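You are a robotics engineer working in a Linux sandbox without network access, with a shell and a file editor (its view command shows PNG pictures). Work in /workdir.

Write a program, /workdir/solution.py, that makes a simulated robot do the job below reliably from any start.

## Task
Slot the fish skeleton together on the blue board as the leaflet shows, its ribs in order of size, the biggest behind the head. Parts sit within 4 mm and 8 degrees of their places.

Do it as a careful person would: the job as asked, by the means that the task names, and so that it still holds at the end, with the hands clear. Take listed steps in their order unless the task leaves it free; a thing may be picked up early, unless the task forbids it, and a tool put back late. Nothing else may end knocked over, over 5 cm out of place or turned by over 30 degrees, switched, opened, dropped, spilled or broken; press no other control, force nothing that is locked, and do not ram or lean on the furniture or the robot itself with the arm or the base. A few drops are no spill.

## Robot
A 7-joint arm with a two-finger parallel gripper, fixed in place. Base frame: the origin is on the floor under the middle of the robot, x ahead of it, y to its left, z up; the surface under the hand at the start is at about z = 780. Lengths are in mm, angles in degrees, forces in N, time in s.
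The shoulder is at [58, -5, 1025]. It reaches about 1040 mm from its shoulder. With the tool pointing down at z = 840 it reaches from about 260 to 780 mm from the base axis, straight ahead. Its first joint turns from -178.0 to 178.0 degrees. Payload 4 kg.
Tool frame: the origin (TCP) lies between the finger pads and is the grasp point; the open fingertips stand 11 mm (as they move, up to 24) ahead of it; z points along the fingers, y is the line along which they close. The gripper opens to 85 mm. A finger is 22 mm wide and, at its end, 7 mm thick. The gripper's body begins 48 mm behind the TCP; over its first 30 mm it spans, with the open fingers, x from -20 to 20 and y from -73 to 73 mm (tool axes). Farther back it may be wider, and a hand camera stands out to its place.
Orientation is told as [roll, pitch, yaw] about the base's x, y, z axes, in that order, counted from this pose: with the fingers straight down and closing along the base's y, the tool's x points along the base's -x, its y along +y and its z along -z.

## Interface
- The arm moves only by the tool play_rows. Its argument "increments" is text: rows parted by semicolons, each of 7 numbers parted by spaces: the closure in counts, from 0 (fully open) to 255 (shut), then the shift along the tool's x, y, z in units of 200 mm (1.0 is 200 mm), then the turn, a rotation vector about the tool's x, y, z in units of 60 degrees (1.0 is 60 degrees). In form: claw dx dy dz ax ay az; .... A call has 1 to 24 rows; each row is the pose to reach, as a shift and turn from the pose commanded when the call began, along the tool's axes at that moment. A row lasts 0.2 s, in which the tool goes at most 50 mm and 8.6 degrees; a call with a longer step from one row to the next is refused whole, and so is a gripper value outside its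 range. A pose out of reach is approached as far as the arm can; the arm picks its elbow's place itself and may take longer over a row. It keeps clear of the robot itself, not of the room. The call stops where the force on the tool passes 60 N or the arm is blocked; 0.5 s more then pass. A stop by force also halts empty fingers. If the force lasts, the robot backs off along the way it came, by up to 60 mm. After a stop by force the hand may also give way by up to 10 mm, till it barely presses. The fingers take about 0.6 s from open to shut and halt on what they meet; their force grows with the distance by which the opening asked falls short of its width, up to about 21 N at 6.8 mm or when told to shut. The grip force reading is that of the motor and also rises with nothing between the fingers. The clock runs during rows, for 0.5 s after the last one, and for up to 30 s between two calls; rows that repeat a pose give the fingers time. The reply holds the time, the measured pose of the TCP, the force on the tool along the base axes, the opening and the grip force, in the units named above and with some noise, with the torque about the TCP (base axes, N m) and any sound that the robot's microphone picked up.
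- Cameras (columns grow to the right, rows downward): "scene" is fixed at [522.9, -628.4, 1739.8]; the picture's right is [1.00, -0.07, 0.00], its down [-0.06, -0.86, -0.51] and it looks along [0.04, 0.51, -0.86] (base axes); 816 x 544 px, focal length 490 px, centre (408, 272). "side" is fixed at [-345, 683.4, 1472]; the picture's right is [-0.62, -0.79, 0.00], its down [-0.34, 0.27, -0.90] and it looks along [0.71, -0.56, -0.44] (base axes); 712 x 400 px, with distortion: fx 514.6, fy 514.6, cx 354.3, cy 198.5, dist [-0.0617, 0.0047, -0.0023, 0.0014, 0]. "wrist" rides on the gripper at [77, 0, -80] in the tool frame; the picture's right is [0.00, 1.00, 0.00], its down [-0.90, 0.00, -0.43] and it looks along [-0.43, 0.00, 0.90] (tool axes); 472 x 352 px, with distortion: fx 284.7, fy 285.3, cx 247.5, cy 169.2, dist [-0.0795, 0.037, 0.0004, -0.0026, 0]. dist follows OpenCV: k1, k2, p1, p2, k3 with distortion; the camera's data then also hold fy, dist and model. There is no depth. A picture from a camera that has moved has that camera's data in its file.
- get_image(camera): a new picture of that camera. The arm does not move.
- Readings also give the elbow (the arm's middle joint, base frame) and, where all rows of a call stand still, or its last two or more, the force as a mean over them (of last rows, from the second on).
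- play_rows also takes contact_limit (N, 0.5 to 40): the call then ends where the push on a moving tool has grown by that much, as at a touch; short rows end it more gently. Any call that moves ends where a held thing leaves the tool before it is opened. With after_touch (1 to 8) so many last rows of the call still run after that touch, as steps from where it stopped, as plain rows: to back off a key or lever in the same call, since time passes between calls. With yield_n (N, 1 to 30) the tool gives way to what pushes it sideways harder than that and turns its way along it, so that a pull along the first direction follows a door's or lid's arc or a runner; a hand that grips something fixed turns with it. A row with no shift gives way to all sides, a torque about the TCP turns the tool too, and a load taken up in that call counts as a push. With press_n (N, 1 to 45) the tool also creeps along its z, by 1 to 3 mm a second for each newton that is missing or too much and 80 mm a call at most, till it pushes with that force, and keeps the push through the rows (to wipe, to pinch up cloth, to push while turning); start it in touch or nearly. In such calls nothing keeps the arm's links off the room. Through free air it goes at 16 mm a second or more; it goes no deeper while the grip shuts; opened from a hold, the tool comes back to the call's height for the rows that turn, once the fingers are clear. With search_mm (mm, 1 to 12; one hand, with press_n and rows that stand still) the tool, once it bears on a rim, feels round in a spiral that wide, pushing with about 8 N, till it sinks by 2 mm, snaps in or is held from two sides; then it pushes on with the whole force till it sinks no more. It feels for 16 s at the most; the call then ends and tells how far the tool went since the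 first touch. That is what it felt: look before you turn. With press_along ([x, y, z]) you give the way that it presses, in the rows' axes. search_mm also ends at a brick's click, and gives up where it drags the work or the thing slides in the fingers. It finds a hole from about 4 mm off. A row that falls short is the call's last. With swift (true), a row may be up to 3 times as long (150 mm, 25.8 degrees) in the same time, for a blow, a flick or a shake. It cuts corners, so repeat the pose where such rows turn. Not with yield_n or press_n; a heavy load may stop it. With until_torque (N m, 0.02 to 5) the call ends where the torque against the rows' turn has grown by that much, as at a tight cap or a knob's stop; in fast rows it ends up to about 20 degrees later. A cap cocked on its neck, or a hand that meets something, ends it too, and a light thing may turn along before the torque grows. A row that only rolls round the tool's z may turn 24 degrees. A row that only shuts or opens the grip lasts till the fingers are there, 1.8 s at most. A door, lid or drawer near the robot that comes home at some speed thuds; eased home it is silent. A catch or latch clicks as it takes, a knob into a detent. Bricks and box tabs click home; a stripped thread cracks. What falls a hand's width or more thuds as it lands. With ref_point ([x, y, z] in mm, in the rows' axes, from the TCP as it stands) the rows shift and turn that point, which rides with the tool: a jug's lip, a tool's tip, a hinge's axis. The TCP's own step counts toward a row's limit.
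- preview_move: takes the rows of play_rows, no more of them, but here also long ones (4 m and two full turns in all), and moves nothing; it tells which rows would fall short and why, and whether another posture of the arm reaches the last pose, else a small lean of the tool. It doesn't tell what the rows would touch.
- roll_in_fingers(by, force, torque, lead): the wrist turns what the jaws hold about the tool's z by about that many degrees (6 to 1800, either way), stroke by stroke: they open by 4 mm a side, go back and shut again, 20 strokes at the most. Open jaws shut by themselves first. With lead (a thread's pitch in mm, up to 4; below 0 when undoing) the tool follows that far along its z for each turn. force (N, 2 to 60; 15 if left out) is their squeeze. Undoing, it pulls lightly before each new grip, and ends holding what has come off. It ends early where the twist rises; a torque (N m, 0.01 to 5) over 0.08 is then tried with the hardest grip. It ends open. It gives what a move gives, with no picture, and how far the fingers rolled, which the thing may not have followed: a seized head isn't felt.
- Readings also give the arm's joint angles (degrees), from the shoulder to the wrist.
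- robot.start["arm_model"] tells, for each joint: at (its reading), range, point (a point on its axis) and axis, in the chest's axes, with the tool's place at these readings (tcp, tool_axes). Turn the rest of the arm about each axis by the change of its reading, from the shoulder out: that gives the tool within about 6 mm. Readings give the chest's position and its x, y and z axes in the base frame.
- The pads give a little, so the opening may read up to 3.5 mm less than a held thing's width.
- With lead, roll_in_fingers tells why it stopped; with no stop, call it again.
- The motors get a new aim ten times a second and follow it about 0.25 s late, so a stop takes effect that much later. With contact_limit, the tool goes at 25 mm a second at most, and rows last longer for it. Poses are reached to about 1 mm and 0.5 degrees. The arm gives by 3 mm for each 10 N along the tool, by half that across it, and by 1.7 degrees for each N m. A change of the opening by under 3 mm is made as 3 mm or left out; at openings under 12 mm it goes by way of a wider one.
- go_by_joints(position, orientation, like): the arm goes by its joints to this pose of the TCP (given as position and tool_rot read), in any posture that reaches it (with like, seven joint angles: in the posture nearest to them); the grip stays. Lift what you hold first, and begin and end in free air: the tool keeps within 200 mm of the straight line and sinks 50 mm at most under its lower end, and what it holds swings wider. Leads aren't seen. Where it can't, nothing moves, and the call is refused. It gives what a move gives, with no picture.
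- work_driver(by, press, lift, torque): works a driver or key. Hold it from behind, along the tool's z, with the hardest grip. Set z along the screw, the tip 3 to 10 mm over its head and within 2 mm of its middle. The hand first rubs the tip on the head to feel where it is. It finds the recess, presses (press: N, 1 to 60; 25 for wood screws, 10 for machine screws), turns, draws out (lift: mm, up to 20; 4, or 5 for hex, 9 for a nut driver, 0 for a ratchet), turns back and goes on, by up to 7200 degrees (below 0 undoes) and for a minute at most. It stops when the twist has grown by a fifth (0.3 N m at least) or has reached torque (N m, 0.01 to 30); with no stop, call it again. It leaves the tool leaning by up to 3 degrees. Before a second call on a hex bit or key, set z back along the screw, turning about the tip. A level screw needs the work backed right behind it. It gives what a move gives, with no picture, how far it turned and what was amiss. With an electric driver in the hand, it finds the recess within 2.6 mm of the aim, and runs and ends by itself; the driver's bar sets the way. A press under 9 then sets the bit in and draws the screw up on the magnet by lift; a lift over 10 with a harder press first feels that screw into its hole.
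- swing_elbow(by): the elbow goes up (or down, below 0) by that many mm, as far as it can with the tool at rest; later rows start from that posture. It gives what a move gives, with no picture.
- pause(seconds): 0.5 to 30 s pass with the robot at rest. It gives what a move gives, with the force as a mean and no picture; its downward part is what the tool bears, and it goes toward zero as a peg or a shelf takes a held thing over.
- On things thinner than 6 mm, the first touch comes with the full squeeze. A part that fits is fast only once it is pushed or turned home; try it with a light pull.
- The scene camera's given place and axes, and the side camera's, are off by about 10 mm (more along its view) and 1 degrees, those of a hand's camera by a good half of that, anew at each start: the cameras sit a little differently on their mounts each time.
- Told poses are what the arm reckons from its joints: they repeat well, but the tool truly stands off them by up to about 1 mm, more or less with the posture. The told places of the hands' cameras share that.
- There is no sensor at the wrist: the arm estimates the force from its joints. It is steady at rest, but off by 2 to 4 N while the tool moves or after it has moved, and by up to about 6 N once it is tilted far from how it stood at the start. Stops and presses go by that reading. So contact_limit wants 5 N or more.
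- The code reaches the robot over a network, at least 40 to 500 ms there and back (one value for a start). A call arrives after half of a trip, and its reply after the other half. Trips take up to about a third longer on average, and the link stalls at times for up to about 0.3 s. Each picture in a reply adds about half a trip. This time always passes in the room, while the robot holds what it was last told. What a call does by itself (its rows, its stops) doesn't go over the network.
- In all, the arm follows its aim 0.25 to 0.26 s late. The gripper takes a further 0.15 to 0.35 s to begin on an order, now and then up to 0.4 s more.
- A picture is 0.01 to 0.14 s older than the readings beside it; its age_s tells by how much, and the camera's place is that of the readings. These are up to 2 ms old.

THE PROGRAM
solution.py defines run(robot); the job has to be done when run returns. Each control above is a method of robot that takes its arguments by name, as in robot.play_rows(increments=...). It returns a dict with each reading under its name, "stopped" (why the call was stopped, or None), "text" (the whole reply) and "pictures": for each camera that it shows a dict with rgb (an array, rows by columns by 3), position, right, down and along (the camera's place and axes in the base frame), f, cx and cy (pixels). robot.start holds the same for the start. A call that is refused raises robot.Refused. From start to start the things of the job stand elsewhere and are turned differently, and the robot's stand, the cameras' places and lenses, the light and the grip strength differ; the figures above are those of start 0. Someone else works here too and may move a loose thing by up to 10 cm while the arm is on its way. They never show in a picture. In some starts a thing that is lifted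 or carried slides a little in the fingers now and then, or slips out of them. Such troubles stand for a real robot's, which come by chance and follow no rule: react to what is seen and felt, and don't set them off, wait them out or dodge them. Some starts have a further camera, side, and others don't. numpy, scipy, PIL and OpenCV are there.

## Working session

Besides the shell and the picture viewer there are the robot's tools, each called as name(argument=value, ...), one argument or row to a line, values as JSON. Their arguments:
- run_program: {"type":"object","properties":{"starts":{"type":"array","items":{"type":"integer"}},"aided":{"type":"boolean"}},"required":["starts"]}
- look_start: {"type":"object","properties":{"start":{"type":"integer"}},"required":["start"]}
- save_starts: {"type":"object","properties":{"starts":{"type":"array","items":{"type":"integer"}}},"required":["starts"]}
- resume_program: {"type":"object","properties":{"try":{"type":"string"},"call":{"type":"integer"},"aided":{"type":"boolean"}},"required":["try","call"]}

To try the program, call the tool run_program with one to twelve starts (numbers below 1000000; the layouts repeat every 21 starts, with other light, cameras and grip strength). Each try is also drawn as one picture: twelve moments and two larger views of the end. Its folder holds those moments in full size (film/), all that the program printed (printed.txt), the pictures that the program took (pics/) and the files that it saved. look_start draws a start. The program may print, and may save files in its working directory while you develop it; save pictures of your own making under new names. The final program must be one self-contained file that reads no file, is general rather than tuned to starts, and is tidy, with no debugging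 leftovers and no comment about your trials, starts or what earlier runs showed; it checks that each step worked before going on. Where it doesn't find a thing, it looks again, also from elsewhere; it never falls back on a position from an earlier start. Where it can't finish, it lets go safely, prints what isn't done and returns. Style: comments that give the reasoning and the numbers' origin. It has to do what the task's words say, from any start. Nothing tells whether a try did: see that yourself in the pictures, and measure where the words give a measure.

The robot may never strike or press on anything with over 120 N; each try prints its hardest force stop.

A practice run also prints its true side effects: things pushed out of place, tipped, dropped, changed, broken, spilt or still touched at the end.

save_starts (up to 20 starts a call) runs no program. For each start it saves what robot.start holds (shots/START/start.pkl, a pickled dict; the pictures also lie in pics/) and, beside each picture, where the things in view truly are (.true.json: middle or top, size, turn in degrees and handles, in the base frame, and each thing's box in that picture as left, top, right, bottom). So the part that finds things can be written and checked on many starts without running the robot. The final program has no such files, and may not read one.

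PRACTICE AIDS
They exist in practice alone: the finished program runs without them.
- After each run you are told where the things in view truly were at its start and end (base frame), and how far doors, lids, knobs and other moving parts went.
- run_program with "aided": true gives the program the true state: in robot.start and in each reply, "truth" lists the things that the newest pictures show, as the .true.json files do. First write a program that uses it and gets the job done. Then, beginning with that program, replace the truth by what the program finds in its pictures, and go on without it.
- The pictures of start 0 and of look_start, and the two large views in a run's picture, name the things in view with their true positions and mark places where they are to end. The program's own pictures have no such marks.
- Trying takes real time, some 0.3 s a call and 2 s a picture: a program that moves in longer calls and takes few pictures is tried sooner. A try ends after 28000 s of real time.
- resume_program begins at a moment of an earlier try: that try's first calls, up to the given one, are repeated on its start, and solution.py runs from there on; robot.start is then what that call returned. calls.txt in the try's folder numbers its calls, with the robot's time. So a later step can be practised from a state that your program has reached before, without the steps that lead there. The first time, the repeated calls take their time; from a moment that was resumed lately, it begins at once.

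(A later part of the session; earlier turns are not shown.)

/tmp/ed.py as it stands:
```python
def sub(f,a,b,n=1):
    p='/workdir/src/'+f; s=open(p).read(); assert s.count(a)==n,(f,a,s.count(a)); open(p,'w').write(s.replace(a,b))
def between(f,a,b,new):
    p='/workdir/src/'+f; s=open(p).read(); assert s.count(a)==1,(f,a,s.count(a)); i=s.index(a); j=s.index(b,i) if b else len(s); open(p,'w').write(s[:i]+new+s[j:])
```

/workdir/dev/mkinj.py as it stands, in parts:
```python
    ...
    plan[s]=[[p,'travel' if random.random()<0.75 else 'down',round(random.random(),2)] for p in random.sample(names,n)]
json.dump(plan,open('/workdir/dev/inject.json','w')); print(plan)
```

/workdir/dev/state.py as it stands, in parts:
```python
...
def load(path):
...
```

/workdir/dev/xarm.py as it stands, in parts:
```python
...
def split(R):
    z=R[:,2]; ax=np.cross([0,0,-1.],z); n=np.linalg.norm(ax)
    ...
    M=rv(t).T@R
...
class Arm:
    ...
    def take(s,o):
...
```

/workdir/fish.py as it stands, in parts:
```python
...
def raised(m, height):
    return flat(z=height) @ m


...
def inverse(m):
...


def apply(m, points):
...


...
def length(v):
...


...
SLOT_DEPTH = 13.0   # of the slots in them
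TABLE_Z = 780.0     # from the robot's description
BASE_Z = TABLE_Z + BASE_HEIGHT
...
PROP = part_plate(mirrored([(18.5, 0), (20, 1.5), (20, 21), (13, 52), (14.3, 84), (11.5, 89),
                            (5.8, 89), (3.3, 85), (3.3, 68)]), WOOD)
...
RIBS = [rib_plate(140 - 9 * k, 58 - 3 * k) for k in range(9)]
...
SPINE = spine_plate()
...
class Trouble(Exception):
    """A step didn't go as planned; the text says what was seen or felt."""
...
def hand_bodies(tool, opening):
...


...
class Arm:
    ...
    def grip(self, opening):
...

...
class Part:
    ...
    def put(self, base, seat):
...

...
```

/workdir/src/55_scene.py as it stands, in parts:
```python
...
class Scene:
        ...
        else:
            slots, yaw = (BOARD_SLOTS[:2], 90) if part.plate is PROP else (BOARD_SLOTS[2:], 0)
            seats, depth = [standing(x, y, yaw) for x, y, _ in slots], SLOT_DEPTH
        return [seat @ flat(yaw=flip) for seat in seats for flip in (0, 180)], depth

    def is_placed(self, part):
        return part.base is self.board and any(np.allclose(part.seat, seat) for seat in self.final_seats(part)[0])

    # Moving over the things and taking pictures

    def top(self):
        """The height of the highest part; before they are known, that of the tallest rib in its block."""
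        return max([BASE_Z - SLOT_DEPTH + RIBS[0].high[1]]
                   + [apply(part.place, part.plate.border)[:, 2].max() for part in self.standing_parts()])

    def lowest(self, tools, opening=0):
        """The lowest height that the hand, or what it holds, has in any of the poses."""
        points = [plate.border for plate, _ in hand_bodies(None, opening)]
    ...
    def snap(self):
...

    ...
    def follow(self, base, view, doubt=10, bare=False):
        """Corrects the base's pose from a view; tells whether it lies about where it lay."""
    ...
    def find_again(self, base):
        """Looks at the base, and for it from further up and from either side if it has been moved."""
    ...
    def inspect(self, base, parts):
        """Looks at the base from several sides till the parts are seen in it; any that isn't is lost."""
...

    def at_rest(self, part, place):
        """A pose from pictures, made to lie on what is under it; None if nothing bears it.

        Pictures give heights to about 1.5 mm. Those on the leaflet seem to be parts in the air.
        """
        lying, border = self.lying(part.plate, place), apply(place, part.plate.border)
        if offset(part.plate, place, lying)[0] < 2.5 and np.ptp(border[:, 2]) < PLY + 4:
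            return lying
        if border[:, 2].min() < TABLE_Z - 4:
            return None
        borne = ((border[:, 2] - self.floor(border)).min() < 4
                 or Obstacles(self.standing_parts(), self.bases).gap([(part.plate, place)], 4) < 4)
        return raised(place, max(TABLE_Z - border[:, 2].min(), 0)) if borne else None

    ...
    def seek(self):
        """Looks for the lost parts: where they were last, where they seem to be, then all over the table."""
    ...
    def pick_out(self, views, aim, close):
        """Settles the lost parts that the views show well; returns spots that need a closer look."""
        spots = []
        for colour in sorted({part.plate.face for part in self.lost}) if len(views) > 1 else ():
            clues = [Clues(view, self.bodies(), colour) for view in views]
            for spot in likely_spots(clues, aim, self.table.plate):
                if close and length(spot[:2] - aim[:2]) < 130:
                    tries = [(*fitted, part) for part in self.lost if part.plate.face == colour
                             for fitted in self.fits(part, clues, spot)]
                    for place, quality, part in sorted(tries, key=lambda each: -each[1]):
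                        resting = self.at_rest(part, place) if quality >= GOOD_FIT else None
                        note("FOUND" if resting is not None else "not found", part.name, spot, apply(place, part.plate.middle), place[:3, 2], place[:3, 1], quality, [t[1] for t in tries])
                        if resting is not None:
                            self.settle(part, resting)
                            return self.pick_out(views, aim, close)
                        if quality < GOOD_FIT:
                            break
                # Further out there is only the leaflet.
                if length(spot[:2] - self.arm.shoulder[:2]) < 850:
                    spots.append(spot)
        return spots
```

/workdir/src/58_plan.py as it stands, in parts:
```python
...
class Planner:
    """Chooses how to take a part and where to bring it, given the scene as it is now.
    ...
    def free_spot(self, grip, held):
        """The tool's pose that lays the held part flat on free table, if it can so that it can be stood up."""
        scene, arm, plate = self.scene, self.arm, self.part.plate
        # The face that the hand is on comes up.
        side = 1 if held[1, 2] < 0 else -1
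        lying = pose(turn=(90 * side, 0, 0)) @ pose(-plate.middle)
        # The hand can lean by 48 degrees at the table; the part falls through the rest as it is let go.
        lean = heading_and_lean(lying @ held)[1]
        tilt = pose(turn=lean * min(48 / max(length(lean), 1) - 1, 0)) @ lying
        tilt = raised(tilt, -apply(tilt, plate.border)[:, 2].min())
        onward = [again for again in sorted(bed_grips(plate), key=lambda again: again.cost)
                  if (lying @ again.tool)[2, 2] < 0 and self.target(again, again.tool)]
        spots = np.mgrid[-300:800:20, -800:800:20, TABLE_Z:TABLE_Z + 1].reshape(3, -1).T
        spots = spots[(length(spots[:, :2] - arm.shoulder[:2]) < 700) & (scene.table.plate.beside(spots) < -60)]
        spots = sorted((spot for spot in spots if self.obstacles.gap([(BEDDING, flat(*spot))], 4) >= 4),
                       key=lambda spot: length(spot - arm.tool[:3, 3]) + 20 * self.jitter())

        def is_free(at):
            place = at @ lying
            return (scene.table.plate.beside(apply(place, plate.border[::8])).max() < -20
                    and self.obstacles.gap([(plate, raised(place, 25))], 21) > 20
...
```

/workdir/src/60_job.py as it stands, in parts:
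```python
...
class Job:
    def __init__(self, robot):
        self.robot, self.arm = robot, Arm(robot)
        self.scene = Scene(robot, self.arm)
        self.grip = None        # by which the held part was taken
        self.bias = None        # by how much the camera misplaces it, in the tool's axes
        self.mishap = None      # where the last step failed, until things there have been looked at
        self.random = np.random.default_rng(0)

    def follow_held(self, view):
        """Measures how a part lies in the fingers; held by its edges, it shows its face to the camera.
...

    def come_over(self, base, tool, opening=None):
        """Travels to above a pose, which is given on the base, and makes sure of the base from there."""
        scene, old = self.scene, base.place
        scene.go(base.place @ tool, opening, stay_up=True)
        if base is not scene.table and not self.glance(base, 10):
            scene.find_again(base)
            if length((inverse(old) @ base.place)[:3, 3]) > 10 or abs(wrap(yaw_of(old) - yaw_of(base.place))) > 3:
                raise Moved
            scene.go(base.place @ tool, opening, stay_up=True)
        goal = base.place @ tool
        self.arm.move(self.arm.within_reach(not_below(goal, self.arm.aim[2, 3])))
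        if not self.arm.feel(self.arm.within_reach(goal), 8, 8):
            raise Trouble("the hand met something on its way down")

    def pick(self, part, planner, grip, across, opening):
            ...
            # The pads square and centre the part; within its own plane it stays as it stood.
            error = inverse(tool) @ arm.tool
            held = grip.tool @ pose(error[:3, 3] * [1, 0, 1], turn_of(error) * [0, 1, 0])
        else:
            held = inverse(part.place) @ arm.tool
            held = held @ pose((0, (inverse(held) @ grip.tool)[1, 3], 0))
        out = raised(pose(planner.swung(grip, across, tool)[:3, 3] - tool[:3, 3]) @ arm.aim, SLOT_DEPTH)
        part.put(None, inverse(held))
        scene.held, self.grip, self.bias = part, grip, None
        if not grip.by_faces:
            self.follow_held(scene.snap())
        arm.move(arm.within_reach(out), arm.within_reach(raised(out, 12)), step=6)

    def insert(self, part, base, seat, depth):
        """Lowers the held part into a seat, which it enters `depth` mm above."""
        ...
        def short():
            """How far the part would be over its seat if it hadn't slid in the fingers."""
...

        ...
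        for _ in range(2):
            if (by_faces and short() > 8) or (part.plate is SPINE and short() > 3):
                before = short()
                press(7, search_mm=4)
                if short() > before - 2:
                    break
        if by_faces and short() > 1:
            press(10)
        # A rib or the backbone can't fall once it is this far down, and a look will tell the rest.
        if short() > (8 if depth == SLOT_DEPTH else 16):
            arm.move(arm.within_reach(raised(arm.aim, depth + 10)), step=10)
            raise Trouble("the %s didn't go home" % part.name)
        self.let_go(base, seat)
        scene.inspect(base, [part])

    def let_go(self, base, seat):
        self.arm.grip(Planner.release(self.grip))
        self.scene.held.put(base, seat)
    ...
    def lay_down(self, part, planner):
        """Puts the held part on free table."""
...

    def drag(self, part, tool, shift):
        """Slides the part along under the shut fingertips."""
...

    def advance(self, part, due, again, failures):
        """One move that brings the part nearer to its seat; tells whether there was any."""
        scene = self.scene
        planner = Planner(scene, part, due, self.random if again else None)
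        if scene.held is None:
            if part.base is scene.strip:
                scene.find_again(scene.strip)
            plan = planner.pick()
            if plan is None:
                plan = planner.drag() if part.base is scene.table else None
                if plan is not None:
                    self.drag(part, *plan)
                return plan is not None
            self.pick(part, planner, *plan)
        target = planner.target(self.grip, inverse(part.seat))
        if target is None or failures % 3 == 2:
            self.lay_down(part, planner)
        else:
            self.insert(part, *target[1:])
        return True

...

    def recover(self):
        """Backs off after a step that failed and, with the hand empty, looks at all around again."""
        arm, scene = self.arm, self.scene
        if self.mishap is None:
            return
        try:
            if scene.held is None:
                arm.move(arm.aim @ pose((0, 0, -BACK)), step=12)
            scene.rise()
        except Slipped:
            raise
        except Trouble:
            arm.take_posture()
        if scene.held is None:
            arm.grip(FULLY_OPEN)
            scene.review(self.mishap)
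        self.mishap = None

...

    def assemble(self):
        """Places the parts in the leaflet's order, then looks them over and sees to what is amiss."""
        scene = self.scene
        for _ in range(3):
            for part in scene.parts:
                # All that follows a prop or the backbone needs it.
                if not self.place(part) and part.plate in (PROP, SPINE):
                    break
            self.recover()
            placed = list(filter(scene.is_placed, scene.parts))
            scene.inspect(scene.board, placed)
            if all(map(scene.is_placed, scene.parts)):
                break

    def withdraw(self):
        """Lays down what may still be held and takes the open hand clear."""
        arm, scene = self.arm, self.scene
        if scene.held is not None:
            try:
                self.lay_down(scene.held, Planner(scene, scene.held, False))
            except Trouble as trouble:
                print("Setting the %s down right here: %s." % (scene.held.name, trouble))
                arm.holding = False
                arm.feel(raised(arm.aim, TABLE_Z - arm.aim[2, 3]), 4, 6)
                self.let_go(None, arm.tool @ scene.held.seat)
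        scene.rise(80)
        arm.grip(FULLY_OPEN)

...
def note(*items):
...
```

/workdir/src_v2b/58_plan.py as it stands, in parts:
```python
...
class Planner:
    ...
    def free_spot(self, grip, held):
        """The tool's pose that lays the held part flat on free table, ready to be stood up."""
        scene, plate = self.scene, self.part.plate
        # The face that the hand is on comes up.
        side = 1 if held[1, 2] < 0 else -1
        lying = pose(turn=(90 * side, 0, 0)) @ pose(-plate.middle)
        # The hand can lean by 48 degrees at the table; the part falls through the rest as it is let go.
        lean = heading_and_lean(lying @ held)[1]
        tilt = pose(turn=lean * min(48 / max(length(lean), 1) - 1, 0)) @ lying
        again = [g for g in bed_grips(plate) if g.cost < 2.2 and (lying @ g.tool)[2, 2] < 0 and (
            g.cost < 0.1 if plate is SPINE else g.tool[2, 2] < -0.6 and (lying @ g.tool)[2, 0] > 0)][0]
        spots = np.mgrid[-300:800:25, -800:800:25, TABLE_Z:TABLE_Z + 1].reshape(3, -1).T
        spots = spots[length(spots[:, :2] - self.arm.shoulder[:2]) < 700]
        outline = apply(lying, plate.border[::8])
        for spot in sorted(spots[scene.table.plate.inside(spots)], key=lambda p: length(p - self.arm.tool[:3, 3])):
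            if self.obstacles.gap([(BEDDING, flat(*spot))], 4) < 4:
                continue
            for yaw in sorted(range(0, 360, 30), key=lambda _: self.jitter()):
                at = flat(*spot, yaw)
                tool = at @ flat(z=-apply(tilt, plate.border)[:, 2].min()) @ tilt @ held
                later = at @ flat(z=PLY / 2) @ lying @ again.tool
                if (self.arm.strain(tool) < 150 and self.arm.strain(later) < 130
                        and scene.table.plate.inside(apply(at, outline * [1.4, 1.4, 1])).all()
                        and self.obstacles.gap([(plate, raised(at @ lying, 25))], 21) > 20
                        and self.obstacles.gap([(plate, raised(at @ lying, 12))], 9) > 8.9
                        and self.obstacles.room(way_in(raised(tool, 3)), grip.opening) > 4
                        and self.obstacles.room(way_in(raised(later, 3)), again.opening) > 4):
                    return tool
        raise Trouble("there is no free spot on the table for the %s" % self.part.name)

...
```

View /workdir/start0/pics/000_scene.png

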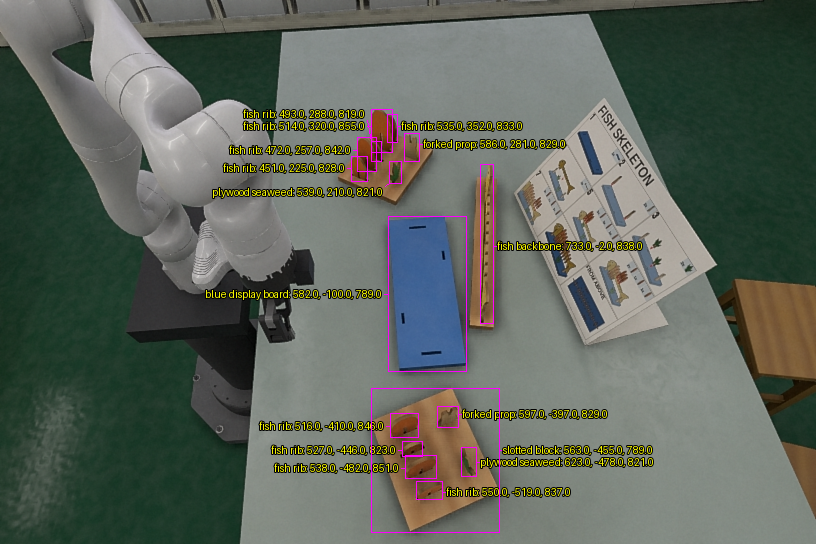

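```bash
cd /workdir; python3 - <<'E'
import glob,pickle,numpy as np,re
seen={}
for f in sorted(glob.glob('runs/*/notes.txt')):
    s=int(f.split('start')[1].split('/')[0])%21
    for l in open(f):
        if 'TRUTH leaflet' in l: seen.setdefault(s,l.strip()); break
for s in sorted(seen): print(s,seen[s])
log=pickle.load(open('runs/020_start50/log.pkl','rb'))
for n,k,kw,o in log:
    for t in o.get('truth') or []:
        if t['name']=='leaflet': print(t); raise SystemExit
E
grep -hE "FOUND" runs/*/notes.txt | awk '{print}' | sed -E 's/\[[0-9]+ [0-9]+s\] //' | python3 -c "
import sys,re
import numpy as np
for l in sys.stdin:
    v=re.findall(r'\[([^\]]*)\]',l)
    if len(v)<4: continue
    mid=np.array(v[1].split(),float); n=np.array(v[3].split(),float); q=float(l.split(']')[-1].split()[0])
    if abs(n[2])<0.97 or q<0.75: print(l.split('[')[0],mid.round(),n,q)
" | head -60
```

```text
0 TRUTH leaflet [962. -41. 913.] -80.0
1 TRUTH leaflet [ 950. -154.  913.] -84.0
7 TRUTH leaflet [996.  97. 913.] -97.0
8 TRUTH leaflet [ 956. -224.  913.] -83.0
9 TRUTH leaflet [996. -61. 913.] -95.0
11 TRUTH leaflet [ 968. -126.  913.] -91.0
12 TRUTH leaflet [ 992. -159.  913.] -70.0
13 TRUTH leaflet [1024.  -13.  913.] -94.0
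16 TRUTH leaflet [1010. -170.  913.] -92.0
17 TRUTH leaflet [ 965. -182.  913.] -102.0
18 TRUTH leaflet [913. -56. 913.] -84.0
{'name': 'leaflet', 'centre': [956.0, -224.0, 913.0], 'size': [420.0, 193.0, 265.0], 'yaw': -83.0, 'tilt': 0, 'foot_top_z': [780.0, 1045.0]}Traceback (most recent call last):
  File "<string>", line 7, in <module>
    mid=np.array(v[1].split(),float); n=np.array(v[3].split(),float); q=float(l.split(']')[-1].split()[0])
                                                                        ~~~~~^^^^^^^^^^^^^^^^^^^^^^^^^^^^^
ValueError: could not convert string to float: '(0.52,'
```

```bash
cd /workdir; grep -nE "PART|TROUBLE|FOUND|seen |NOT DONE|LEFT|MOVED" runs/020_start43/notes.txt | awk -F: '$1>700' | cut -c1-130 | grep -vE "rib 4|rib 113" | head -150
```

```text
701:[1447 3461s] PART rib 3
710:   [1463] TRUTH LEFT fish rib 122 at [584. -50. 878.] yaw -90.0 tilt 0 [817.0, 939.0]
712:[1466 3498s] seen rib 3 0.71 0.80 1.00
724:   [1482] TRUTH MOVED fish backbone [583. -97. 879.] -90.0 -> [584. -99. 879.] -90.0 tilt 0
725:   [1482] TRUTH MOVED forked prop [584.  57. 830.] -90.0 -> [584.  55. 829.] -90.0 tilt 2
726:   [1482] TRUTH MOVED forked prop [ 582. -259.  829.] 90.0 -> [ 582. -260.  829.] 90.0 tilt 2
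730:   [1484] TRUTH MOVED fish backbone [584. -99. 879.] -90.0 -> [583. -96. 879.] -90.0 tilt 0
731:   [1484] TRUTH MOVED forked prop [584.  55. 829.] -90.0 -> [584.  57. 829.] -90.0 tilt 0
732:   [1484] TRUTH MOVED forked prop [ 582. -260.  829.] 90.0 -> [ 582. -259.  829.] 90.0 tilt 0
736:   [1491] TRUTH MOVED fish rib 122 [584. -50. 878.] -90.0 -> [583. -48. 878.] -90.0 tilt 0
737:   [1491] TRUTH MOVED fish rib 131 [584. -23. 878.] -90.0 -> [583. -21. 878.] -90.0 tilt 0
738:   [1492] TRUTH MOVED fish backbone [583. -96. 879.] -90.0 -> [581. -96. 879.] -90.0 tilt 1
739:   [1492] TRUTH MOVED fish rib 122 [583. -48. 878.] -90.0 -> [581. -49. 878.] -90.0 tilt 1
741:   [1493] TRUTH MOVED fish rib 122 [581. -49. 878.] -90.0 -> [583. -49. 878.] -90.0 tilt 0
744:   [1494] TRUTH MOVED fish rib 131 [583. -21. 878.] -90.0 -> [583. -23. 878.] -90.0 tilt 0
748:   [1496] TRUTH MOVED fish backbone [581. -96. 879.] -90.0 -> [583. -97. 879.] -90.0 tilt 0
770:[1549 3762s] FOUND rib 1 [ 463.1  -109.87  802.84] [459.92 -79.82 782.1 ] [ 0. -1.  0.] [-0.01  0.    1.  ] 0.55 (0.55, 0.42, 
779:[1561 3807s] TROUBLE it slipped out of the fingers
782:[1567 3819s] seen seaweed 0.59 0.27 1.00
783:[1567 3819s] seen seaweed 0.38 0.07 1.00
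784:[1567 3819s] seen prop 0.00 0.00 0.00
785:[1567 3819s] seen prop 0.98 0.54 0.81
786:[1567 3819s] seen backbone 0.73 0.28 0.97
787:[1567 3819s] seen rib 2 0.53 1.91 1.00
788:[1567 3819s] seen rib 3 0.23 1.31 1.00
790:[1569 3824s] seen prop 0.31 0.36 1.00
792:[1571 3828s] seen rib 5 0.35 0.35 0.97
793:[1571 3828s] seen rib 8 0.27 0.66 0.97
795:[1581 3847s] FOUND rib 1 [459.96 -82.43 796.21] [459.77 -80.4  782.35] [ 0. -1.  0.] [-0.  0.  1.] 0.98 (0.98, 0.97, 0.98, 0.9
839:[1704 4200s] TROUBLE it slipped out of the fingers
842:[1709 4210s] seen seaweed 0.43 0.40 1.00
843:[1709 4210s] seen seaweed 0.33 0.09 1.00
844:[1709 4210s] seen prop 0.00 0.00 0.00
845:[1709 4210s] seen prop 0.98 0.30 1.00
846:[1709 4210s] seen backbone 0.76 0.25 0.97
847:[1709 4210s] seen rib 2 0.43 1.91 0.96
848:[1709 4210s] seen rib 3 0.33 1.08 1.00
850:[1711 4215s] seen prop 0.55 0.27 0.94
853:[1723 4238s] FOUND rib 1 [459.89 -82.37 796.12] [459.71 -80.36 782.25] [ 0. -1.  0.] [-0.  0.  1.] 0.96 (0.96, 0.96, 0.86, 0.9
899:[1845 4577s] PART rib 5
905:   [1853] TRUTH LEFT fish rib 104 at [ 637. -434.  783.] yaw -173.0 tilt 90 [780.0, 786.0]
907:[1853 4594s] TROUBLE it slipped out of the fingers
909:[1858 4601s] seen rib 8 0.18 0.60 0.86
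911:[1890 4674s] FOUND rib 5 [ 635.26 -434.68  790.11] [ 636.38 -435.01  782.56] [ 0.51 -0.86  0.  ] [0.01 0.01 1.  ] 1.00 (1.00, 
915:   [1896] TRUTH MOVED fish rib 104 [ 637. -434.  783.] -173.0 -> [ 646. -388.  783.] 178.0 tilt 90
917:   [1897] TRUTH MOVED fish rib 104 [ 646. -388.  783.] 178.0 -> [ 646. -385.  783.] -54.0 tilt 90
919:[1899 4702s] seen seaweed 0.18 0.24 1.00
920:[1899 4702s] seen seaweed 0.38 0.15 1.00
921:[1899 4702s] seen prop 0.00 0.00 0.00
922:[1899 4702s] seen prop 0.81 0.27 1.00
923:[1899 4702s] seen backbone 0.80 0.36 0.99
924:[1899 4702s] seen rib 2 0.00 0.00 0.00
925:[1899 4702s] seen rib 3 0.13 0.36 1.00
927:[1901 4707s] seen prop 0.76 0.12 0.93
928:[1901 4707s] seen rib 2 0.11 0.40 1.00
931:[1905 4715s] seen rib 8 0.28 0.16 0.82
932:[1915 4734s] FOUND rib 5 [ 645.99 -386.95  842.85] [ 645.82 -385.73  782.2 ] [ 0.51 -0.86  0.  ] [0. 0. 1.] 1.00 (1.00, 0.25, 
941:   [1929] TRUTH LEFT fish rib 104 at [ 661. -359.  783.] yaw -130.0 tilt 90 [780.0, 786.0]
942:[1941 4802s] FOUND rib 5 [ 658.8  -359.93  794.69] [ 660.53 -359.89  782.81] [-0.71 -0.71 -0.01] [-0.01 -0.    1.  ] 1.00 (1.0
971:   [1979] TRUTH LEFT fish rib 104 at [559. 311. 837.] yaw -85.0 tilt 1 [785.0, 889.0]
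973:[1982 4892s] seen rib 5 1.47 1.03 0.90
982:   [1998] TRUTH LEFT fish rib 104 at [ 583. -104.  878.] yaw -90.0 tilt 0 [826.0, 930.0]
984:[2001 4928s] seen rib 5 0.27 0.14 0.90
985:[2001 4928s] PART rib 6
995:   [2017] TRUTH LEFT fish rib 95 at [ 583. -131.  878.] yaw -90.0 tilt 0 [830.0, 925.0]
997:[2020 4967s] seen rib 6 0.16 0.41 0.89
998:[2020 4967s] PART rib 7
1007:   [2036] TRUTH LEFT fish rib 86 at [ 583. -158.  878.] yaw -90.0 tilt 0 [835.0, 921.0]
1009:[2039 5004s] seen rib 7 0.15 0.21 0.96
1010:[2039 5004s] PART rib 8
1023:   [2057] TRUTH LEFT fish rib 77 at [ 582. -185.  878.] yaw -90.0 tilt 0 [839.0, 916.0]
1025:[2060 5060s] seen rib 8 0.63 0.32 0.83
1026:[2060 5060s] PART rib 9
1035:   [2076] TRUTH LEFT fish rib 68 at [ 582. -212.  878.] yaw -91.0 tilt 0 [844.0, 912.0]
1037:[2079 5099s] seen rib 9 0.48 0.41 1.00
1039:[2081 5100s] seen prop 0.00 0.00 0.00
1040:[2081 5100s] seen prop 0.92 0.20 1.00
1041:[2081 5100s] seen seaweed 0.27 0.48 1.00
1042:[2081 5100s] seen seaweed 0.29 0.07 1.00
1043:[2081 5100s] seen backbone 0.23 0.44 0.97
1044:[2081 5100s] seen rib 2 0.00 0.00 0.00
1045:[2081 5100s] seen rib 3 0.67 0.60 1.00
1046:[2081 5100s] seen rib 5 0.59 0.38 0.90
1047:[2081 5100s] seen rib 6 0.62 0.66 0.94
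1048:[2081 5100s] seen rib 7 0.14 0.55 0.96
1049:[2081 5100s] seen rib 8 0.37 0.26 0.94
1050:[2081 5100s] seen rib 9 0.43 0.38 1.00
1052:[2083 5106s] seen prop 0.64 0.25 1.00
1053:[2083 5106s] seen rib 2 0.16 0.22 1.00
1054:[2083 5106s] PART prop
1055:[2083 5106s] PART prop
1056:[2083 5106s] PART seaweed
1057:[2083 5106s] PART seaweed
1058:[2083 5106s] PART backbone
1059:[2083 5106s] PART rib 1
1097:[2130 5203s] TROUBLE the rib 1 didn't go home
1098:   [2131] TRUTH LEFT fish rib 140 at [547. 375. 799.] yaw -86.0 tilt 103 [779.0, 818.0]
1100:[2131 5204s] TROUBLE it slipped out of the fingers
1102:[2146 5232s] FOUND rib 1 [547.42 373.28 804.63] [546.62 374.4  798.33] [-0.18  0.96 -0.23] [ 0.06 -0.22 -0.97] 0.89 (0.88, 0.
1106:[2154 5260s] TROUBLE there is no free spot on the table for the rib 1
1107:[2155 5292s] TROUBLE there is no free spot on the table for the rib 1
1108:[2156 5323s] TROUBLE there is no free spot on the table for the rib 1
1109:[2157 5354s] TROUBLE there is no free spot on the table for the rib 1
1110:[2158 5385s] TROUBLE there is no free spot on the table for the rib 1
1111:[2159 5416s] TROUBLE there is no free spot on the table for the rib 1
1112:[2160 5447s] TROUBLE there is no free spot on the table for the rib 1
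1113:[2161 5478s] TROUBLE there is no free spot on the table for the rib 1
1114:[2162 5509s] TROUBLE there is no free spot on the table for the rib 1
1115:[2163 5540s] TROUBLE there is no free spot on the table for the rib 1
1116:[2164 5572s] TROUBLE there is no free spot on the table for the rib 1
1117:[2165 5602s] TROUBLE there is no free spot on the table for the rib 1
1118:[2165 5602s] PART rib 2
1119:[2166 5634s] PART rib 3
1121:[2166 5634s] TROUBLE there is no free spot on the table for the rib 1
1122:[2167 5665s] TROUBLE there is no free spot on the table for the rib 1
1123:[2168 5696s] TROUBLE there is no free spot on the table for the rib 1
1124:[2169 5727s] TROUBLE there is no free spot on the table for the rib 1
1125:[2170 5758s] TROUBLE there is no free spot on the table for the rib 1
1126:[2171 5789s] TROUBLE there is no free spot on the table for the rib 1
1127:[2172 5820s] TROUBLE there is no free spot on the table for the rib 1
1128:[2173 5851s] TROUBLE there is no free spot on the table for the rib 1
1129:[2174 5882s] TROUBLE there is no free spot on the table for the rib 1
1130:[2175 5913s] TROUBLE there is no free spot on the table for the rib 1
1131:[2176 5944s] TROUBLE there is no free spot on the table for the rib 1
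1132:[2177 5975s] TROUBLE there is no free spot on the table for the rib 1
1133:[2178 6006s] TROUBLE there is no free spot on the table for the rib 1
1134:[2179 6037s] TROUBLE there is no free spot on the table for the rib 1
1135:[2179 6037s] PART rib 5
1136:[2180 6068s] PART rib 6
1137:[2180 6068s] PART rib 7
1138:[2180 6068s] PART rib 8
1139:[2180 6068s] PART rib 9
1141:[2182 6072s] seen prop 0.00 0.00 0.00
1142:[2182 6072s] seen prop 0.94 0.34 0.90
1143:[2182 6072s] seen seaweed 0.00 0.00 0.00
1144:[2182 6072s] seen seaweed 0.00 0.00 0.00
1145:[2182 6072s] seen backbone 0.98 0.78 0.93
1146:[2182 6072s] seen rib 2 0.00 0.00 0.00
1147:[2182 6072s] seen rib 3 0.00 0.00 0.00
1148:[2182 6072s] seen rib 5 0.69 1.29 0.80
1149:[2182 6072s] seen rib 6 0.00 0.00 0.00
1150:[2182 6072s] seen rib 7 0.00 0.00 0.00
1151:[2182 6072s] seen rib 8 0.00 0.00 0.00
1152:[2182 6072s] seen rib 9 0.00 0.00 0.00
1154:[2184 6077s] seen prop 0.00 0.00 0.00
1155:[2184 6077s] seen seaweed 0.00 0.00 0.00
1156:[2184 6077s] seen seaweed 0.60 0.17 0.79
1157:[2184 6077s] seen rib 2 0.00 0.00 0.00
1158:[2184 6077s] seen rib 3 0.06 0.20 0.91
1159:[2184 6077s] seen rib 6 0.00 0.00 0.00
```

```bash
cd /workdir; sed -n '770,840p;853,862p;1059,1068p' runs/020_start43/notes.txt | grep -vE "TEXT|follow|seen " | cut -c1-150
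```

```text
[1549 3762s] FOUND rib 1 [ 463.1  -109.87  802.84] [459.92 -79.82 782.1 ] [ 0. -1.  0.] [-0.01  0.    1.  ] 0.55 (0.55, 0.42, 0.43, 0.36, 0.55, 0.41, 
[1549 3762s] FOUND rib 4 [ 467.5  -156.68  804.92] [ 466.74 -151.02  788.63] [-0.26 -0.97 -0.02] [ 0.02  0.01 -1.  ] 0.55 (0.55, 0.52, 0.52, 0.52, 0.5
[1549 3762s] grip rib 4 edges [ 0.    0.62 -0.79] [ 0.   -0.79 -0.62] 0 (28.46, 8.00, board)
[1554 3792s] bed True False -2
[1556 3795s] gripped 47.70 48.44 (2.20, 1.50, -5.80)
   [1557] TRUTH HELD fish rib 113 [ 1.52  0.09 29.89] at [ 467. -149.  789.] yaw 27.0 tilt 90
[1558 3797s] lay down [ 460.   -261.18  805.83] [-0.    0.74 -0.67]
   [1561] TRUTH IN HAND fish rib 113 [ 1.52  0.09 29.89] -> [-44.87  -0.9   80.7 ] yaw -93.0 tilt 90
[1561 3807s] TROUBLE it slipped out of the fingers
   [1562] TRUTH LEFT fish rib 113 at [ 460. -231.  783.] yaw -93.0 tilt 90 [780.0, 786.0]
[1581 3847s] FOUND rib 4 [459.96 -82.43 796.21] [ 460.08 -232.47  782.78] [ 0.03  1.   -0.01] [ 0.   -0.01 -1.  ] 1.00 (0.98, 0.98, 0.98, 0.98, 1.00, 
[1581 3847s] FOUND rib 1 [459.96 -82.43 796.21] [459.77 -80.4  782.35] [ 0. -1.  0.] [-0.  0.  1.] 0.98 (0.98, 0.97, 0.98, 0.98)
[1581 3847s] grip rib 4 edges [0.   0.91 0.42] [ 0.    0.42 -0.91] 0 (84.08, 3.40, None)
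[1587 3877s] bed True True 0.23
[1589 3880s] gripped 48.80 49.00 (0.20, 1.00, -2.80)
   [1590] TRUTH HELD fish rib 113 [ 5.81 -0.41 20.66] at [ 461. -231.  783.] yaw 169.0 tilt 90
[1590 3880s] in hand [-0.42 -0.38 -0.05] [0. 0. 0.] [-0.05 -0.3   0.06] 0.67
[1591 3882s] lay down [ 460.47 -238.33  804.24] [-0.11 -0.4  -0.91]
   [1597] TRUTH LEFT fish rib 113 at [ 459. -241.  783.] yaw 71.0 tilt 90 [780.0, 786.0]
[1609 3933s] FOUND rib 4 [ 459.1  -242.45  793.95] [ 459.09 -241.8   782.53] [-0.26 -0.97 -0.  ] [-0.01  0.    1.  ] 0.99 (0.99, 0.99, 0.98, 0.99, 0.9
[1609 3933s] grip rib 4 edges [ 0.   -0.74 -0.67] [ 0.   -0.67  0.74] 0 (31.50, 3.40, board)
[1615 3959s] bed True False -2
[1617 3962s] gripped 48.80 49.00 (0.90, 1.10, -0.60)
   [1618] TRUTH HELD fish rib 113 [ 7.63 -0.29 20.08] at [ 460. -241.  783.] yaw 131.0 tilt 90
[1619 3964s] lay down [ 458.23 -253.4   803.  ] [ 0.17 -0.65 -0.74]
   [1626] TRUTH LEFT fish rib 113 at [ 459. -260.  783.] yaw -79.0 tilt 90 [780.0, 786.0]
[1638 4018s] FOUND rib 4 [ 458.72 -260.27  791.04] [ 459.34 -260.83  782.27] [-0.26  0.97 -0.  ] [-0.  0.  1.] 1.00 (1.00, 0.99, 1.00, 1.00, 0.99)
[1638 4018s] grip rib 4 edges [ 0.   -0.74 -0.67] [ 0.   -0.67  0.74] 0 (31.68, 3.40, board)
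[1643 4038s] bed True True 0.08
[1645 4041s] gripped 48.80 49.00 (-4.00, 1.40, -4.50)
   [1646] TRUTH HELD fish rib 113 [10.09 -0.43 19.16] at [ 459. -260.  783.] yaw -153.0 tilt 90
[1647 4043s] lay down [ 458.4  -254.04  804.  ] [ 0.17 -0.64 -0.74]
   [1652] TRUTH LEFT fish rib 113 at [ 460. -260.  783.] yaw -79.0 tilt 90 [780.0, 786.0]
[1664 4086s] FOUND rib 4 [ 458.89 -259.73  791.25] [ 459.43 -260.15  782.64] [-0.26  0.97 -0.  ] [-0.  0.  1.] 1.00 (1.00, 1.00, 1.00, 1.00, 1.00)
[1664 4086s] grip rib 4 edges [ 0.   -0.74 -0.67] [ 0.   -0.67  0.74] 0 (31.94, 3.40, board)
[1669 4104s] bed True False -2
[1671 4107s] gripped 48.80 49.00 (-3.50, 4.20, 2.70)
   [1672] TRUTH HELD fish rib 113 [ 8.82 -0.57 19.01] at [ 459. -260.  783.] yaw -163.0 tilt 90
[1673 4110s] lay down [ 438.31 -233.69  803.  ] [ 0.18 -0.65 -0.74]
   [1678] TRUTH LEFT fish rib 113 at [ 440. -240.  783.] yaw -79.0 tilt 90 [780.0, 786.0]
[1690 4153s] FOUND rib 4 [ 439.53 -239.22  791.15] [ 440.14 -240.05  782.36] [-0.26  0.97 -0.  ] [ 0. -0. -1.] 1.00 (1.00, 1.00, 1.00, 0.98, 1.00, 1.0
[1690 4153s] grip rib 4 edges [ 0.    0.74 -0.67] [0.   0.67 0.74] 0 (31.81, 3.40, board)
[1695 4173s] bed True True 0.08
[1697 4176s] gripped 48.80 49.00 (-1.10, 2.20, -4.50)
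   [1698] TRUTH HELD fish rib 113 [ 9.81  0.18 19.16] at [ 440. -240.  783.] yaw 11.0 tilt 90
[1699 4178s] lay down [ 435.14 -222.81  803.8 ] [ 0.58  0.33 -0.74]
   [1704] TRUTH IN HAND fish rib 113 [ 9.81  0.18 19.16] -> [43.45  1.31 60.98] yaw 24.0 tilt 90
[1704 4200s] TROUBLE it slipped out of the fingers
   [1705] TRUTH LEFT fish rib 113 at [ 442. -218.  783.] yaw 24.0 tilt 90 [780.0, 786.0]
[1723 4238s] FOUND rib 1 [459.89 -82.37 796.12] [459.71 -80.36 782.25] [ 0. -1.  0.] [-0.  0.  1.] 0.96 (0.96, 0.96, 0.86, 0.96, 0.96)
[1723 4238s] grip rib 4 edges [ 0.    0.74 -0.67] [0.   0.67 0.74] 0 (30.59, 3.40, board)
[1729 4271s] bed True True 0.08
   [1731] TRUTH MOVED fish rib 113 [ 442. -218.  783.] 24.0 -> [ 443. -220.  783.] 124.0 tilt 90
[1731 4274s] gripped 48.80 49.00 (1.00, 1.60, -4.30)
   [1732] TRUTH HELD fish rib 113 [ 8.61 -0.44 20.37] at [ 443. -220.  783.] yaw 122.0 tilt 90
[1733 4276s] lay down [ 415.5  -244.49  803.9 ] [ 0.48  0.47 -0.74]
   [1738] TRUTH LEFT fish rib 113 at [ 421. -239.  783.] yaw 40.0 tilt 90 [780.0, 786.0]
[2083 5106s] PART rib 1
[2083 5106s] grip rib 1 edges [ 0.   -0.74 -0.67] [ 0.   -0.67  0.74] 0 (55.91, 3.40, block of 5 ribs)
[2089 5127s] bed True True 0.23
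[2091 5130s] gripped 58.00 58.00 (-0.80, 0.30, -3.90)
   [2092] TRUTH HELD fish rib 140 [ 8.66 -0.06 18.44] at [460. -79. 783.] yaw -53.0 tilt 90
[2101 5154s] entered 0.00 14.16 (1.70, 0.90, -3.60) True
```

```bash
cd /workdir; rm -rf src_v2c; cp -r src src_v2c; cat dev/ed.py; cat > /tmp/e.py <<'E'
import sys; sys.path.insert(0,'/workdir/dev')
from ed import *
J='60_job.py'
between(J,"        self.bias = None        # by","    def come_over",'''        self.failures = 0       # of steps since then
        self.mishap = None      # where the last step failed, until things there have been looked at
        self.random = np.random.default_rng(0)

    def glance(self, base, doubt):
        """Looks from where the hand is; tells whether the base seems to be where it was."""
        view = self.scene.snap()
        # A hand that leans far doesn't have the base in sight.
        return view.camera[2, 2] > -0.55 or self.scene.follow(base, view, doubt)

''')
sub(J,'''        scene.held, self.grip, self.bias = part, grip, None
        if not grip.by_faces:
            self.follow_held(scene.snap())
''','''        scene.held, self.grip, self.failures = part, grip, 0
''')
sub(J,'''        # A rib or the backbone can't fall once it is this far down, and a look will tell the rest.
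        if short() > (8 if depth == SLOT_DEPTH else 16):''','''        # A rib or the backbone may be home and have slid by nearly the grip's depth. This far down
        # it can't fall, and a look will tell the rest.
        if short() > (8 if depth == SLOT_DEPTH else 30):''')
sub(J,'''        scene.inspect(base, [part])
''','''        scene.inspect(base, [part])
        if part in scene.lost:
            raise Trouble("the %s isn't seen in its seat" % part.name)
''')
between(J,"    def advance(self","    def recover(self",'''    def take(self, part, due, random):
        """Picks the part up, or else drags it into the open; tells whether either could be done."""
        scene = self.scene
        if part.base is scene.strip:
            scene.find_again(scene.strip)
        planner = Planner(scene, part, due, random)
        plan = planner.pick()
        if plan is not None:
            self.pick(part, planner, *plan)
        elif part.base is scene.table:
            plan = planner.drag()
            if plan is not None:
                self.drag(part, *plan)
        return plan is not None

    def deliver(self, due, random):
        """Brings the held part to its seat; failing that to a spare slot, and at last to the table."""
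        part = self.scene.held
        planner = Planner(self.scene, part, due and self.failures < 2, random)
        target = planner.target(self.grip, inverse(part.seat)) if self.failures < 3 else None
        if target is None:
            self.lay_down(part, planner)
        else:
            self.insert(part, *target[1:])

    def advance(self, part, random):
        """Makes one move towards seating the part; tells whether there was any to make."""
        scene = self.scene
        if scene.held is not None:
            self.deliver(scene.held is part and scene.is_due(part), random)
            return True
        if not scene.is_due(part):
            return False
        if part in scene.lost:
            scene.seek()
            return part not in scene.lost
        # Where it can't be taken, other fallen parts may be in the way.
        others = sorted((p for p in scene.table.parts if p is not part), key=lambda p: length(p.middle - part.middle))
        return any(self.take(each, each is part, random) for each in [part] + others)

    def look_over(self):
        """Checks the parts on the board, with the hand empty so that it hides none."""
        scene = self.scene
        if scene.held is not None:
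            self.lay_down(scene.held, Planner(scene, scene.held, False))
        scene.inspect(scene.board, filter(scene.is_placed, scene.parts))

    def persist(self, limit, step):
        """Repeats a step, which is told its number, while it fails or answers that there is more to do."""
        scene = self.scene
        for number in range(limit):
            try:
                self.recover()
                if not step(number):
                    return
            except Moved:
                pass
            except Trouble as trouble:
                note("TROUBLE", trouble)
                self.mishap, self.failures = self.arm.tool[:3, 3], self.failures + 1
                if isinstance(trouble, Slipped):
                    fallen = self.arm.tool @ scene.held.seat
                    scene.held.put(None, raised(fallen, BASE_Z - apply(fallen, scene.held.plate.middle)[2]))
                    scene.held, self.arm.holding = None, False

''')
between(J,"    def assemble(self","    def withdraw(self",'''    def assemble(self):
        """Places the parts in the leaflet's order, then looks them over and sees to what is amiss."""
        scene = self.scene
        for attempt in range(4):
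            for part in scene.parts:
                note("PART", part.name)
                # Two moves seat a part that stands ready, and about seven one that has fallen.
                self.persist(20, lambda move: self.advance(part, self.random if attempt or move > 1 else None))
            self.persist(3, lambda _: self.look_over())
            if all(map(scene.is_placed, scene.parts)):
                break

''')
S='55_scene.py'
sub(S,'''    # Moving over the things and taking pictures
''','''    def is_due(self, part):
        """Whether the part is still to be placed, and what is to bear it is in place."""
        bearer = PROP if part.plate is SPINE else SPINE if part.plate in RIBS else None
        return not self.is_placed(part) and all(self.is_placed(p) for p in self.parts if p.plate is bearer)

    # Moving over the things and taking pictures
''')
between(S,"    def at_rest(self","        lying, border =",'''    def at_rest(self, part, place, quality):
        """A pose from pictures, made to lie on what is under it; None if nothing bears it.

        Pictures give heights to about 1.5 mm.
        """
''')
sub(S,'''        if border[:, 2].min() < TABLE_Z - 4:
            return None
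''','''        # The leaflet stands 740 mm from the shoulder or more, and its pictures fit with up to 0.7.
        far = length(border[:, :2] - self.arm.shoulder[:2]).max() > 740
        if border[:, 2].min() < TABLE_Z - 4 or (far and quality < 0.8):
            return None
''')
sub(S,"resting = self.at_rest(part, place) if","resting = self.at_rest(part, place, quality) if")
P='58_plan.py'
sub(P,'''        tilt = raised(tilt, -apply(tilt, plate.border)[:, 2].min())
''','''        # Fingertips that reach past the part meet the table before it does.
        tilt = raised(tilt, -min(apply(place, body.border)[:, 2].min()
                                 for body, place in [(plate, tilt)] + hand_bodies(tilt @ held, grip.width)))
''')
sub(P,"spots = np.mgrid[-300:800:20, -800:800:20,","spots = np.mgrid[-300:800:25, -800:800:25,")
E
python3 /tmp/e.py && ./build.sh && grep -n "follow_held\|bias" src/*; cat dev/t3.py; cat dev/state.py; ls runs/020_start50/state* | head -5;  ls runs/020_start43/state* | tr '\n' ' ' | tail -c 700
```

```text
def sub(f,a,b,n=1):
    p='/workdir/src/'+f; s=open(p).read(); assert s.count(a)==n,(f,a,s.count(a)); open(p,'w').write(s.replace(a,b))
def between(f,a,b,new):
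    p='/workdir/src/'+f; s=open(p).read(); assert s.count(a)==1,(f,a,s.count(a)); i=s.index(a); j=s.index(b,i) if b else len(s); open(p,'w').write(s[:i]+new+s[j:])
import sys; sys.path.insert(0,'/workdir')
import fish,state,time
from fish import *
np.set_printoptions(precision=2,suppress=True,linewidth=200)
fish.note=lambda *a: print('  ',*[np.round(x,2) if isinstance(x,(float,np.ndarray)) else x for x in a])
for f in sys.argv[1:]:
    sc,k=state.load('/workdir/states/%s.pkl'%f); part=sc.parts[k]; pl=Planner(sc,part,True)
    print(f,part.name,part.middle,part.place[:3,2],part.place[:3,1])
    for step in range(3):
        t=time.time(); p=pl.pick()
        if p is None: print('   drag',pl.drag() is not None,'%.1fs'%(time.time()-t)); break
        g=p[0]; part.put(None,inverse(g.tool)); sc.held=part; tg=pl.target(g,g.tool)
        if tg: print('   ->',tg[1].name,'%.1fs'%(time.time()-t)); break
        tool=pl.free_spot(g,g.tool); sc.held=None; part.put(sc.table,sc.lying(part.plate,tool@part.seat)); print('   laid',part.middle,part.place[:3,2],'%.1fs'%(time.time()-t)); pl=Planner(sc,part,True)
    if part.plate is SPINE: t=time.time(); print(pl.free_spot(g,g.tool)[:3,3],time.time()-t)
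"""Saving and restoring what the Scene believes."""
import pickle,sys
import numpy as np
def dump(scene,path,extra=None):
    B=scene.bases+[scene.table]
    import fish
    plates=[fish.PROP,fish.WEED,fish.SPINE,*fish.RIBS]
    pickle.dump(dict(bases=[b.place for b in scene.bases],table=scene.table.plate.outline,mount=scene.mount,start={k:v for k,v in scene.robot.start.items() if k!='pictures'},reply={k:v for k,v in scene.arm.reply.items() if k!='pictures'},
        parts=[(p.name,plates.index(p.plate),None if p.base is None else B.index(p.base),p.seat) for p in scene.parts],held=scene.parts.index(scene.held) if scene.held else None,extra=extra),open(path,'wb'))
def load(path):
    import fish
    d=pickle.load(open(path,'rb'))
    class R: start=d['start']
    arm=fish.Arm(R); arm._read(d['reply'],False); sc=fish.Scene(R,arm); B=sc.bases+[sc.table]
    plates=[fish.PROP,fish.WEED,fish.SPINE,*fish.RIBS]
    for b,m in zip(sc.bases,d['bases']): b.place=m; b.parts=[]
    sc.table.plate=fish.Plate([d['table']],2,fish.TABLE,fish.TABLE,fish.flat(z=779)); sc.mount=d['mount']
    sc.parts=[fish.Part(n,plates[k],None if b is None else B[b],seat) for n,k,b,seat in d['parts']]
    sc.held=None if d['held'] is None else sc.parts[d['held']]
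    return sc,d['extra']
runs/020_start50/state_177.pkl
runs/020_start50/state_187.pkl
runs/020_start50/state_188.pkl
runs/020_start50/state_189.pkl
runs/020_start50/state_190.pkl
_2172.pkl runs/020_start43/state_2173.pkl runs/020_start43/state_2174.pkl runs/020_start43/state_2175.pkl runs/020_start43/state_2176.pkl runs/020_start43/state_2177.pkl runs/020_start43/state_2178.pkl runs/020_start43/state_2179.pkl runs/020_start43/state_2186.pkl runs/020_start43/state_271.pkl runs/020_start43/state_322.pkl runs/020_start43/state_370.pkl runs/020_start43/state_418.pkl runs/020_start43/state_490.pkl runs/020_start43/state_573.pkl runs/020_start43/state_610.pkl runs/020_start43/state_663.pkl runs/020_start43/state_745.pkl runs/020_start43/state_780.pkl runs/020_start43/state_830.pkl runs/020_start43/state_875.pkl runs/020_start43/state_890.pkl runs/020_start43/state_957.pkl 
```

```bash
cd /workdir; cp runs/020_start50/state_177.pkl states/over177.pkl; cp runs/020_start43/state_2146.pkl states/lean2146.pkl; cp runs/020_start46/state_292.pkl states/nodrag292.pkl; cp runs/020_start46/state_1201.pkl states/drag1201.pkl; python3 dev/t3.py over177 lean2146 nodrag292 drag1201 edge4 w100 w125 b145 2>&1 | cut -c1-170
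```

```text
over177 prop [ 637.54 -337.82  801.  ] [ 0.99 -0.15  0.  ] [ 0. -0. -1.]
   grip prop edges [0.   0.98 0.17] [ 0.   -0.17  0.98] 0 (np.float64(72.60862638896639), np.float64(5.849942536183372), None)
   laid [275. 575. 783.] [-0.87  0.5   0.  ] 1.9s
   grip prop edges [ 0.    0.74 -0.67] [ 0.   -0.67 -0.74] 0 (np.float64(32.9321346408299), np.float64(3.410368631699589), 'board')
   -> board 0.8s
lean2146 rib 1 [546.62 374.4  798.89] [-0.18  0.96 -0.23] [ 0.06 -0.22 -0.97]
   grip rib 1 edges [0.   0.98 0.17] [ 0.   -0.17  0.98] 0 (np.float64(77.50720054322655), np.float64(4.542566435826506), None)
   laid [475. 425. 783.] [-0.97  0.26  0.  ] 2.8s
   grip rib 1 edges [ 0.    0.62 -0.79] [ 0.   -0.79 -0.62] 0 (np.float64(35.76243858966072), np.float64(3.3774336756011736), 'board')
   -> board 1.2s
nodrag292 rib 2 [ 739.87 -260.51  794.58] [-0.67  0.74  0.02] [-0.31 -0.3   0.9 ]
   no drag 0
   drag False 1.2s
drag1201 rib 2 [ 739.87 -260.51  794.58] [-0.67  0.74  0.02] [-0.31 -0.3   0.9 ]
   drag rib 2 [ 739.98 -244.42  827.29] [-0. -0. -1.] [ 9.55 54.16  0.  ] 4
   drag True 2.0s
edge4 rib 4 [768.1   23.85 815.92] [ 0.88  0.07 -0.46] [-0.06  1.    0.04]
   grip rib 4 faces [ 0.87 -0.    0.5 ] [-0.5   0.    0.87] 0.0 (np.float64(71.43573982604147), 8.0, None)
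   laid [550. 150. 783.] [ 0. -1. -0.] 3.4s
   grip rib 4 edges [ 0.   -0.74 -0.67] [ 0.   -0.67  0.74] 0 (np.float64(27.808914983591187), np.float64(3.4000000000000683), 'board')
   -> board 1.1s
w100 seaweed [565.35  24.5  801.  ] [0.67 0.74 0.  ] [0. 0. 1.]
   grip seaweed edges [ 0. -1. -0.] [ 0. -0.  1.] 0 (np.float64(81.57684118785116), np.float64(3.4314551317880615), None)
   laid [450. 100. 783.] [ 0. -1.  0.] 1.4s
   grip seaweed edges [ 0.   -0.74 -0.67] [ 0.   -0.67  0.74] 0 (np.float64(56.96950523029655), np.float64(3.3999999999999546), 'block of 4 ribs')
   -> block of 4 ribs 0.6s
w125 seaweed [649.35 175.13 783.  ] [-0.87  0.49 -0.  ] [-0.  0.  1.]
   grip seaweed edges [ 0. -1. -0.] [ 0.  0. -1.] 0 (np.float64(81.66623487603677), np.float64(3.3999999999999546), None)
   laid [650. 250. 783.] [-0.26  0.97  0.  ] 1.1s
   grip seaweed edges [ 0.   -0.74 -0.67] [ 0.   -0.67  0.74] 0 (np.float64(57.29577343410125), np.float64(3.4000000000000683), 'block of 4 ribs')
   -> block of 4 ribs 0.6s
b145 backbone [653.89 -57.87 799.75] [-0.96  0.1   0.25] [0.25 0.   0.97]
   grip backbone edges [-0.67 -0.74  0.  ] [-0.74  0.67  0.  ] 0 (np.float64(53.28687787300042), np.float64(5.553765554762899), 'board')
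   -> board 0.3s
[630.05 393.54 805.39] 1.5257067680358887
```

```bash
cd /workdir; cat dev/mkinj.py; cat dev/loader.py; python3 dev/mkinj.py 101 2 43 50 47 55 57 59; cat dev/inject.json; cp dev/loader.py solution.py
```

```text
import json,random,sys
random.seed(int(sys.argv[1])); n=int(sys.argv[2]); plan={}
names=['prop','prop','seaweed','seaweed','backbone']+['rib %d'%k for k in range(1,10)]
for s in sys.argv[3:]:
    plan[s]=[[p,'travel' if random.random()<0.75 else 'down',round(random.random(),2)] for p in random.sample(names,n)]
json.dump(plan,open('/workdir/dev/inject.json','w')); print(plan)
import sys; sys.path.insert(0,'/workdir/dev')
from wrap import run
{'43': [['rib 5', 'down', 0.54], ['seaweed', 'travel', 0.05]], '50': [['rib 4', 'travel', 0.92], ['seaweed', 'travel', 0.78]], '47': [['rib 1', 'travel', 0.19], ['rib 3', 'travel', 0.77]], '55': [['rib 1', 'travel', 0.33], ['seaweed', 'travel', 0.4]], '57': [['seaweed', 'travel', 0.3], ['prop', 'travel', 0.82]], '59': [['rib 6', 'travel', 0.88], ['rib 1', 'travel', 0.38]]}
{"43": [["rib 5", "down", 0.54], ["seaweed", "travel", 0.05]], "50": [["rib 4", "travel", 0.92], ["seaweed", "travel", 0.78]], "47": [["rib 1", "travel", 0.19], ["rib 3", "travel", 0.77]], "55": [["rib 1", "travel", 0.33], ["seaweed", "travel", 0.4]], "57": [["seaweed", "travel", 0.3], ["prop", "travel", 0.82]], "59": [["rib 6", "travel", 0.88], ["rib 1", "travel", 0.38]]}
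```

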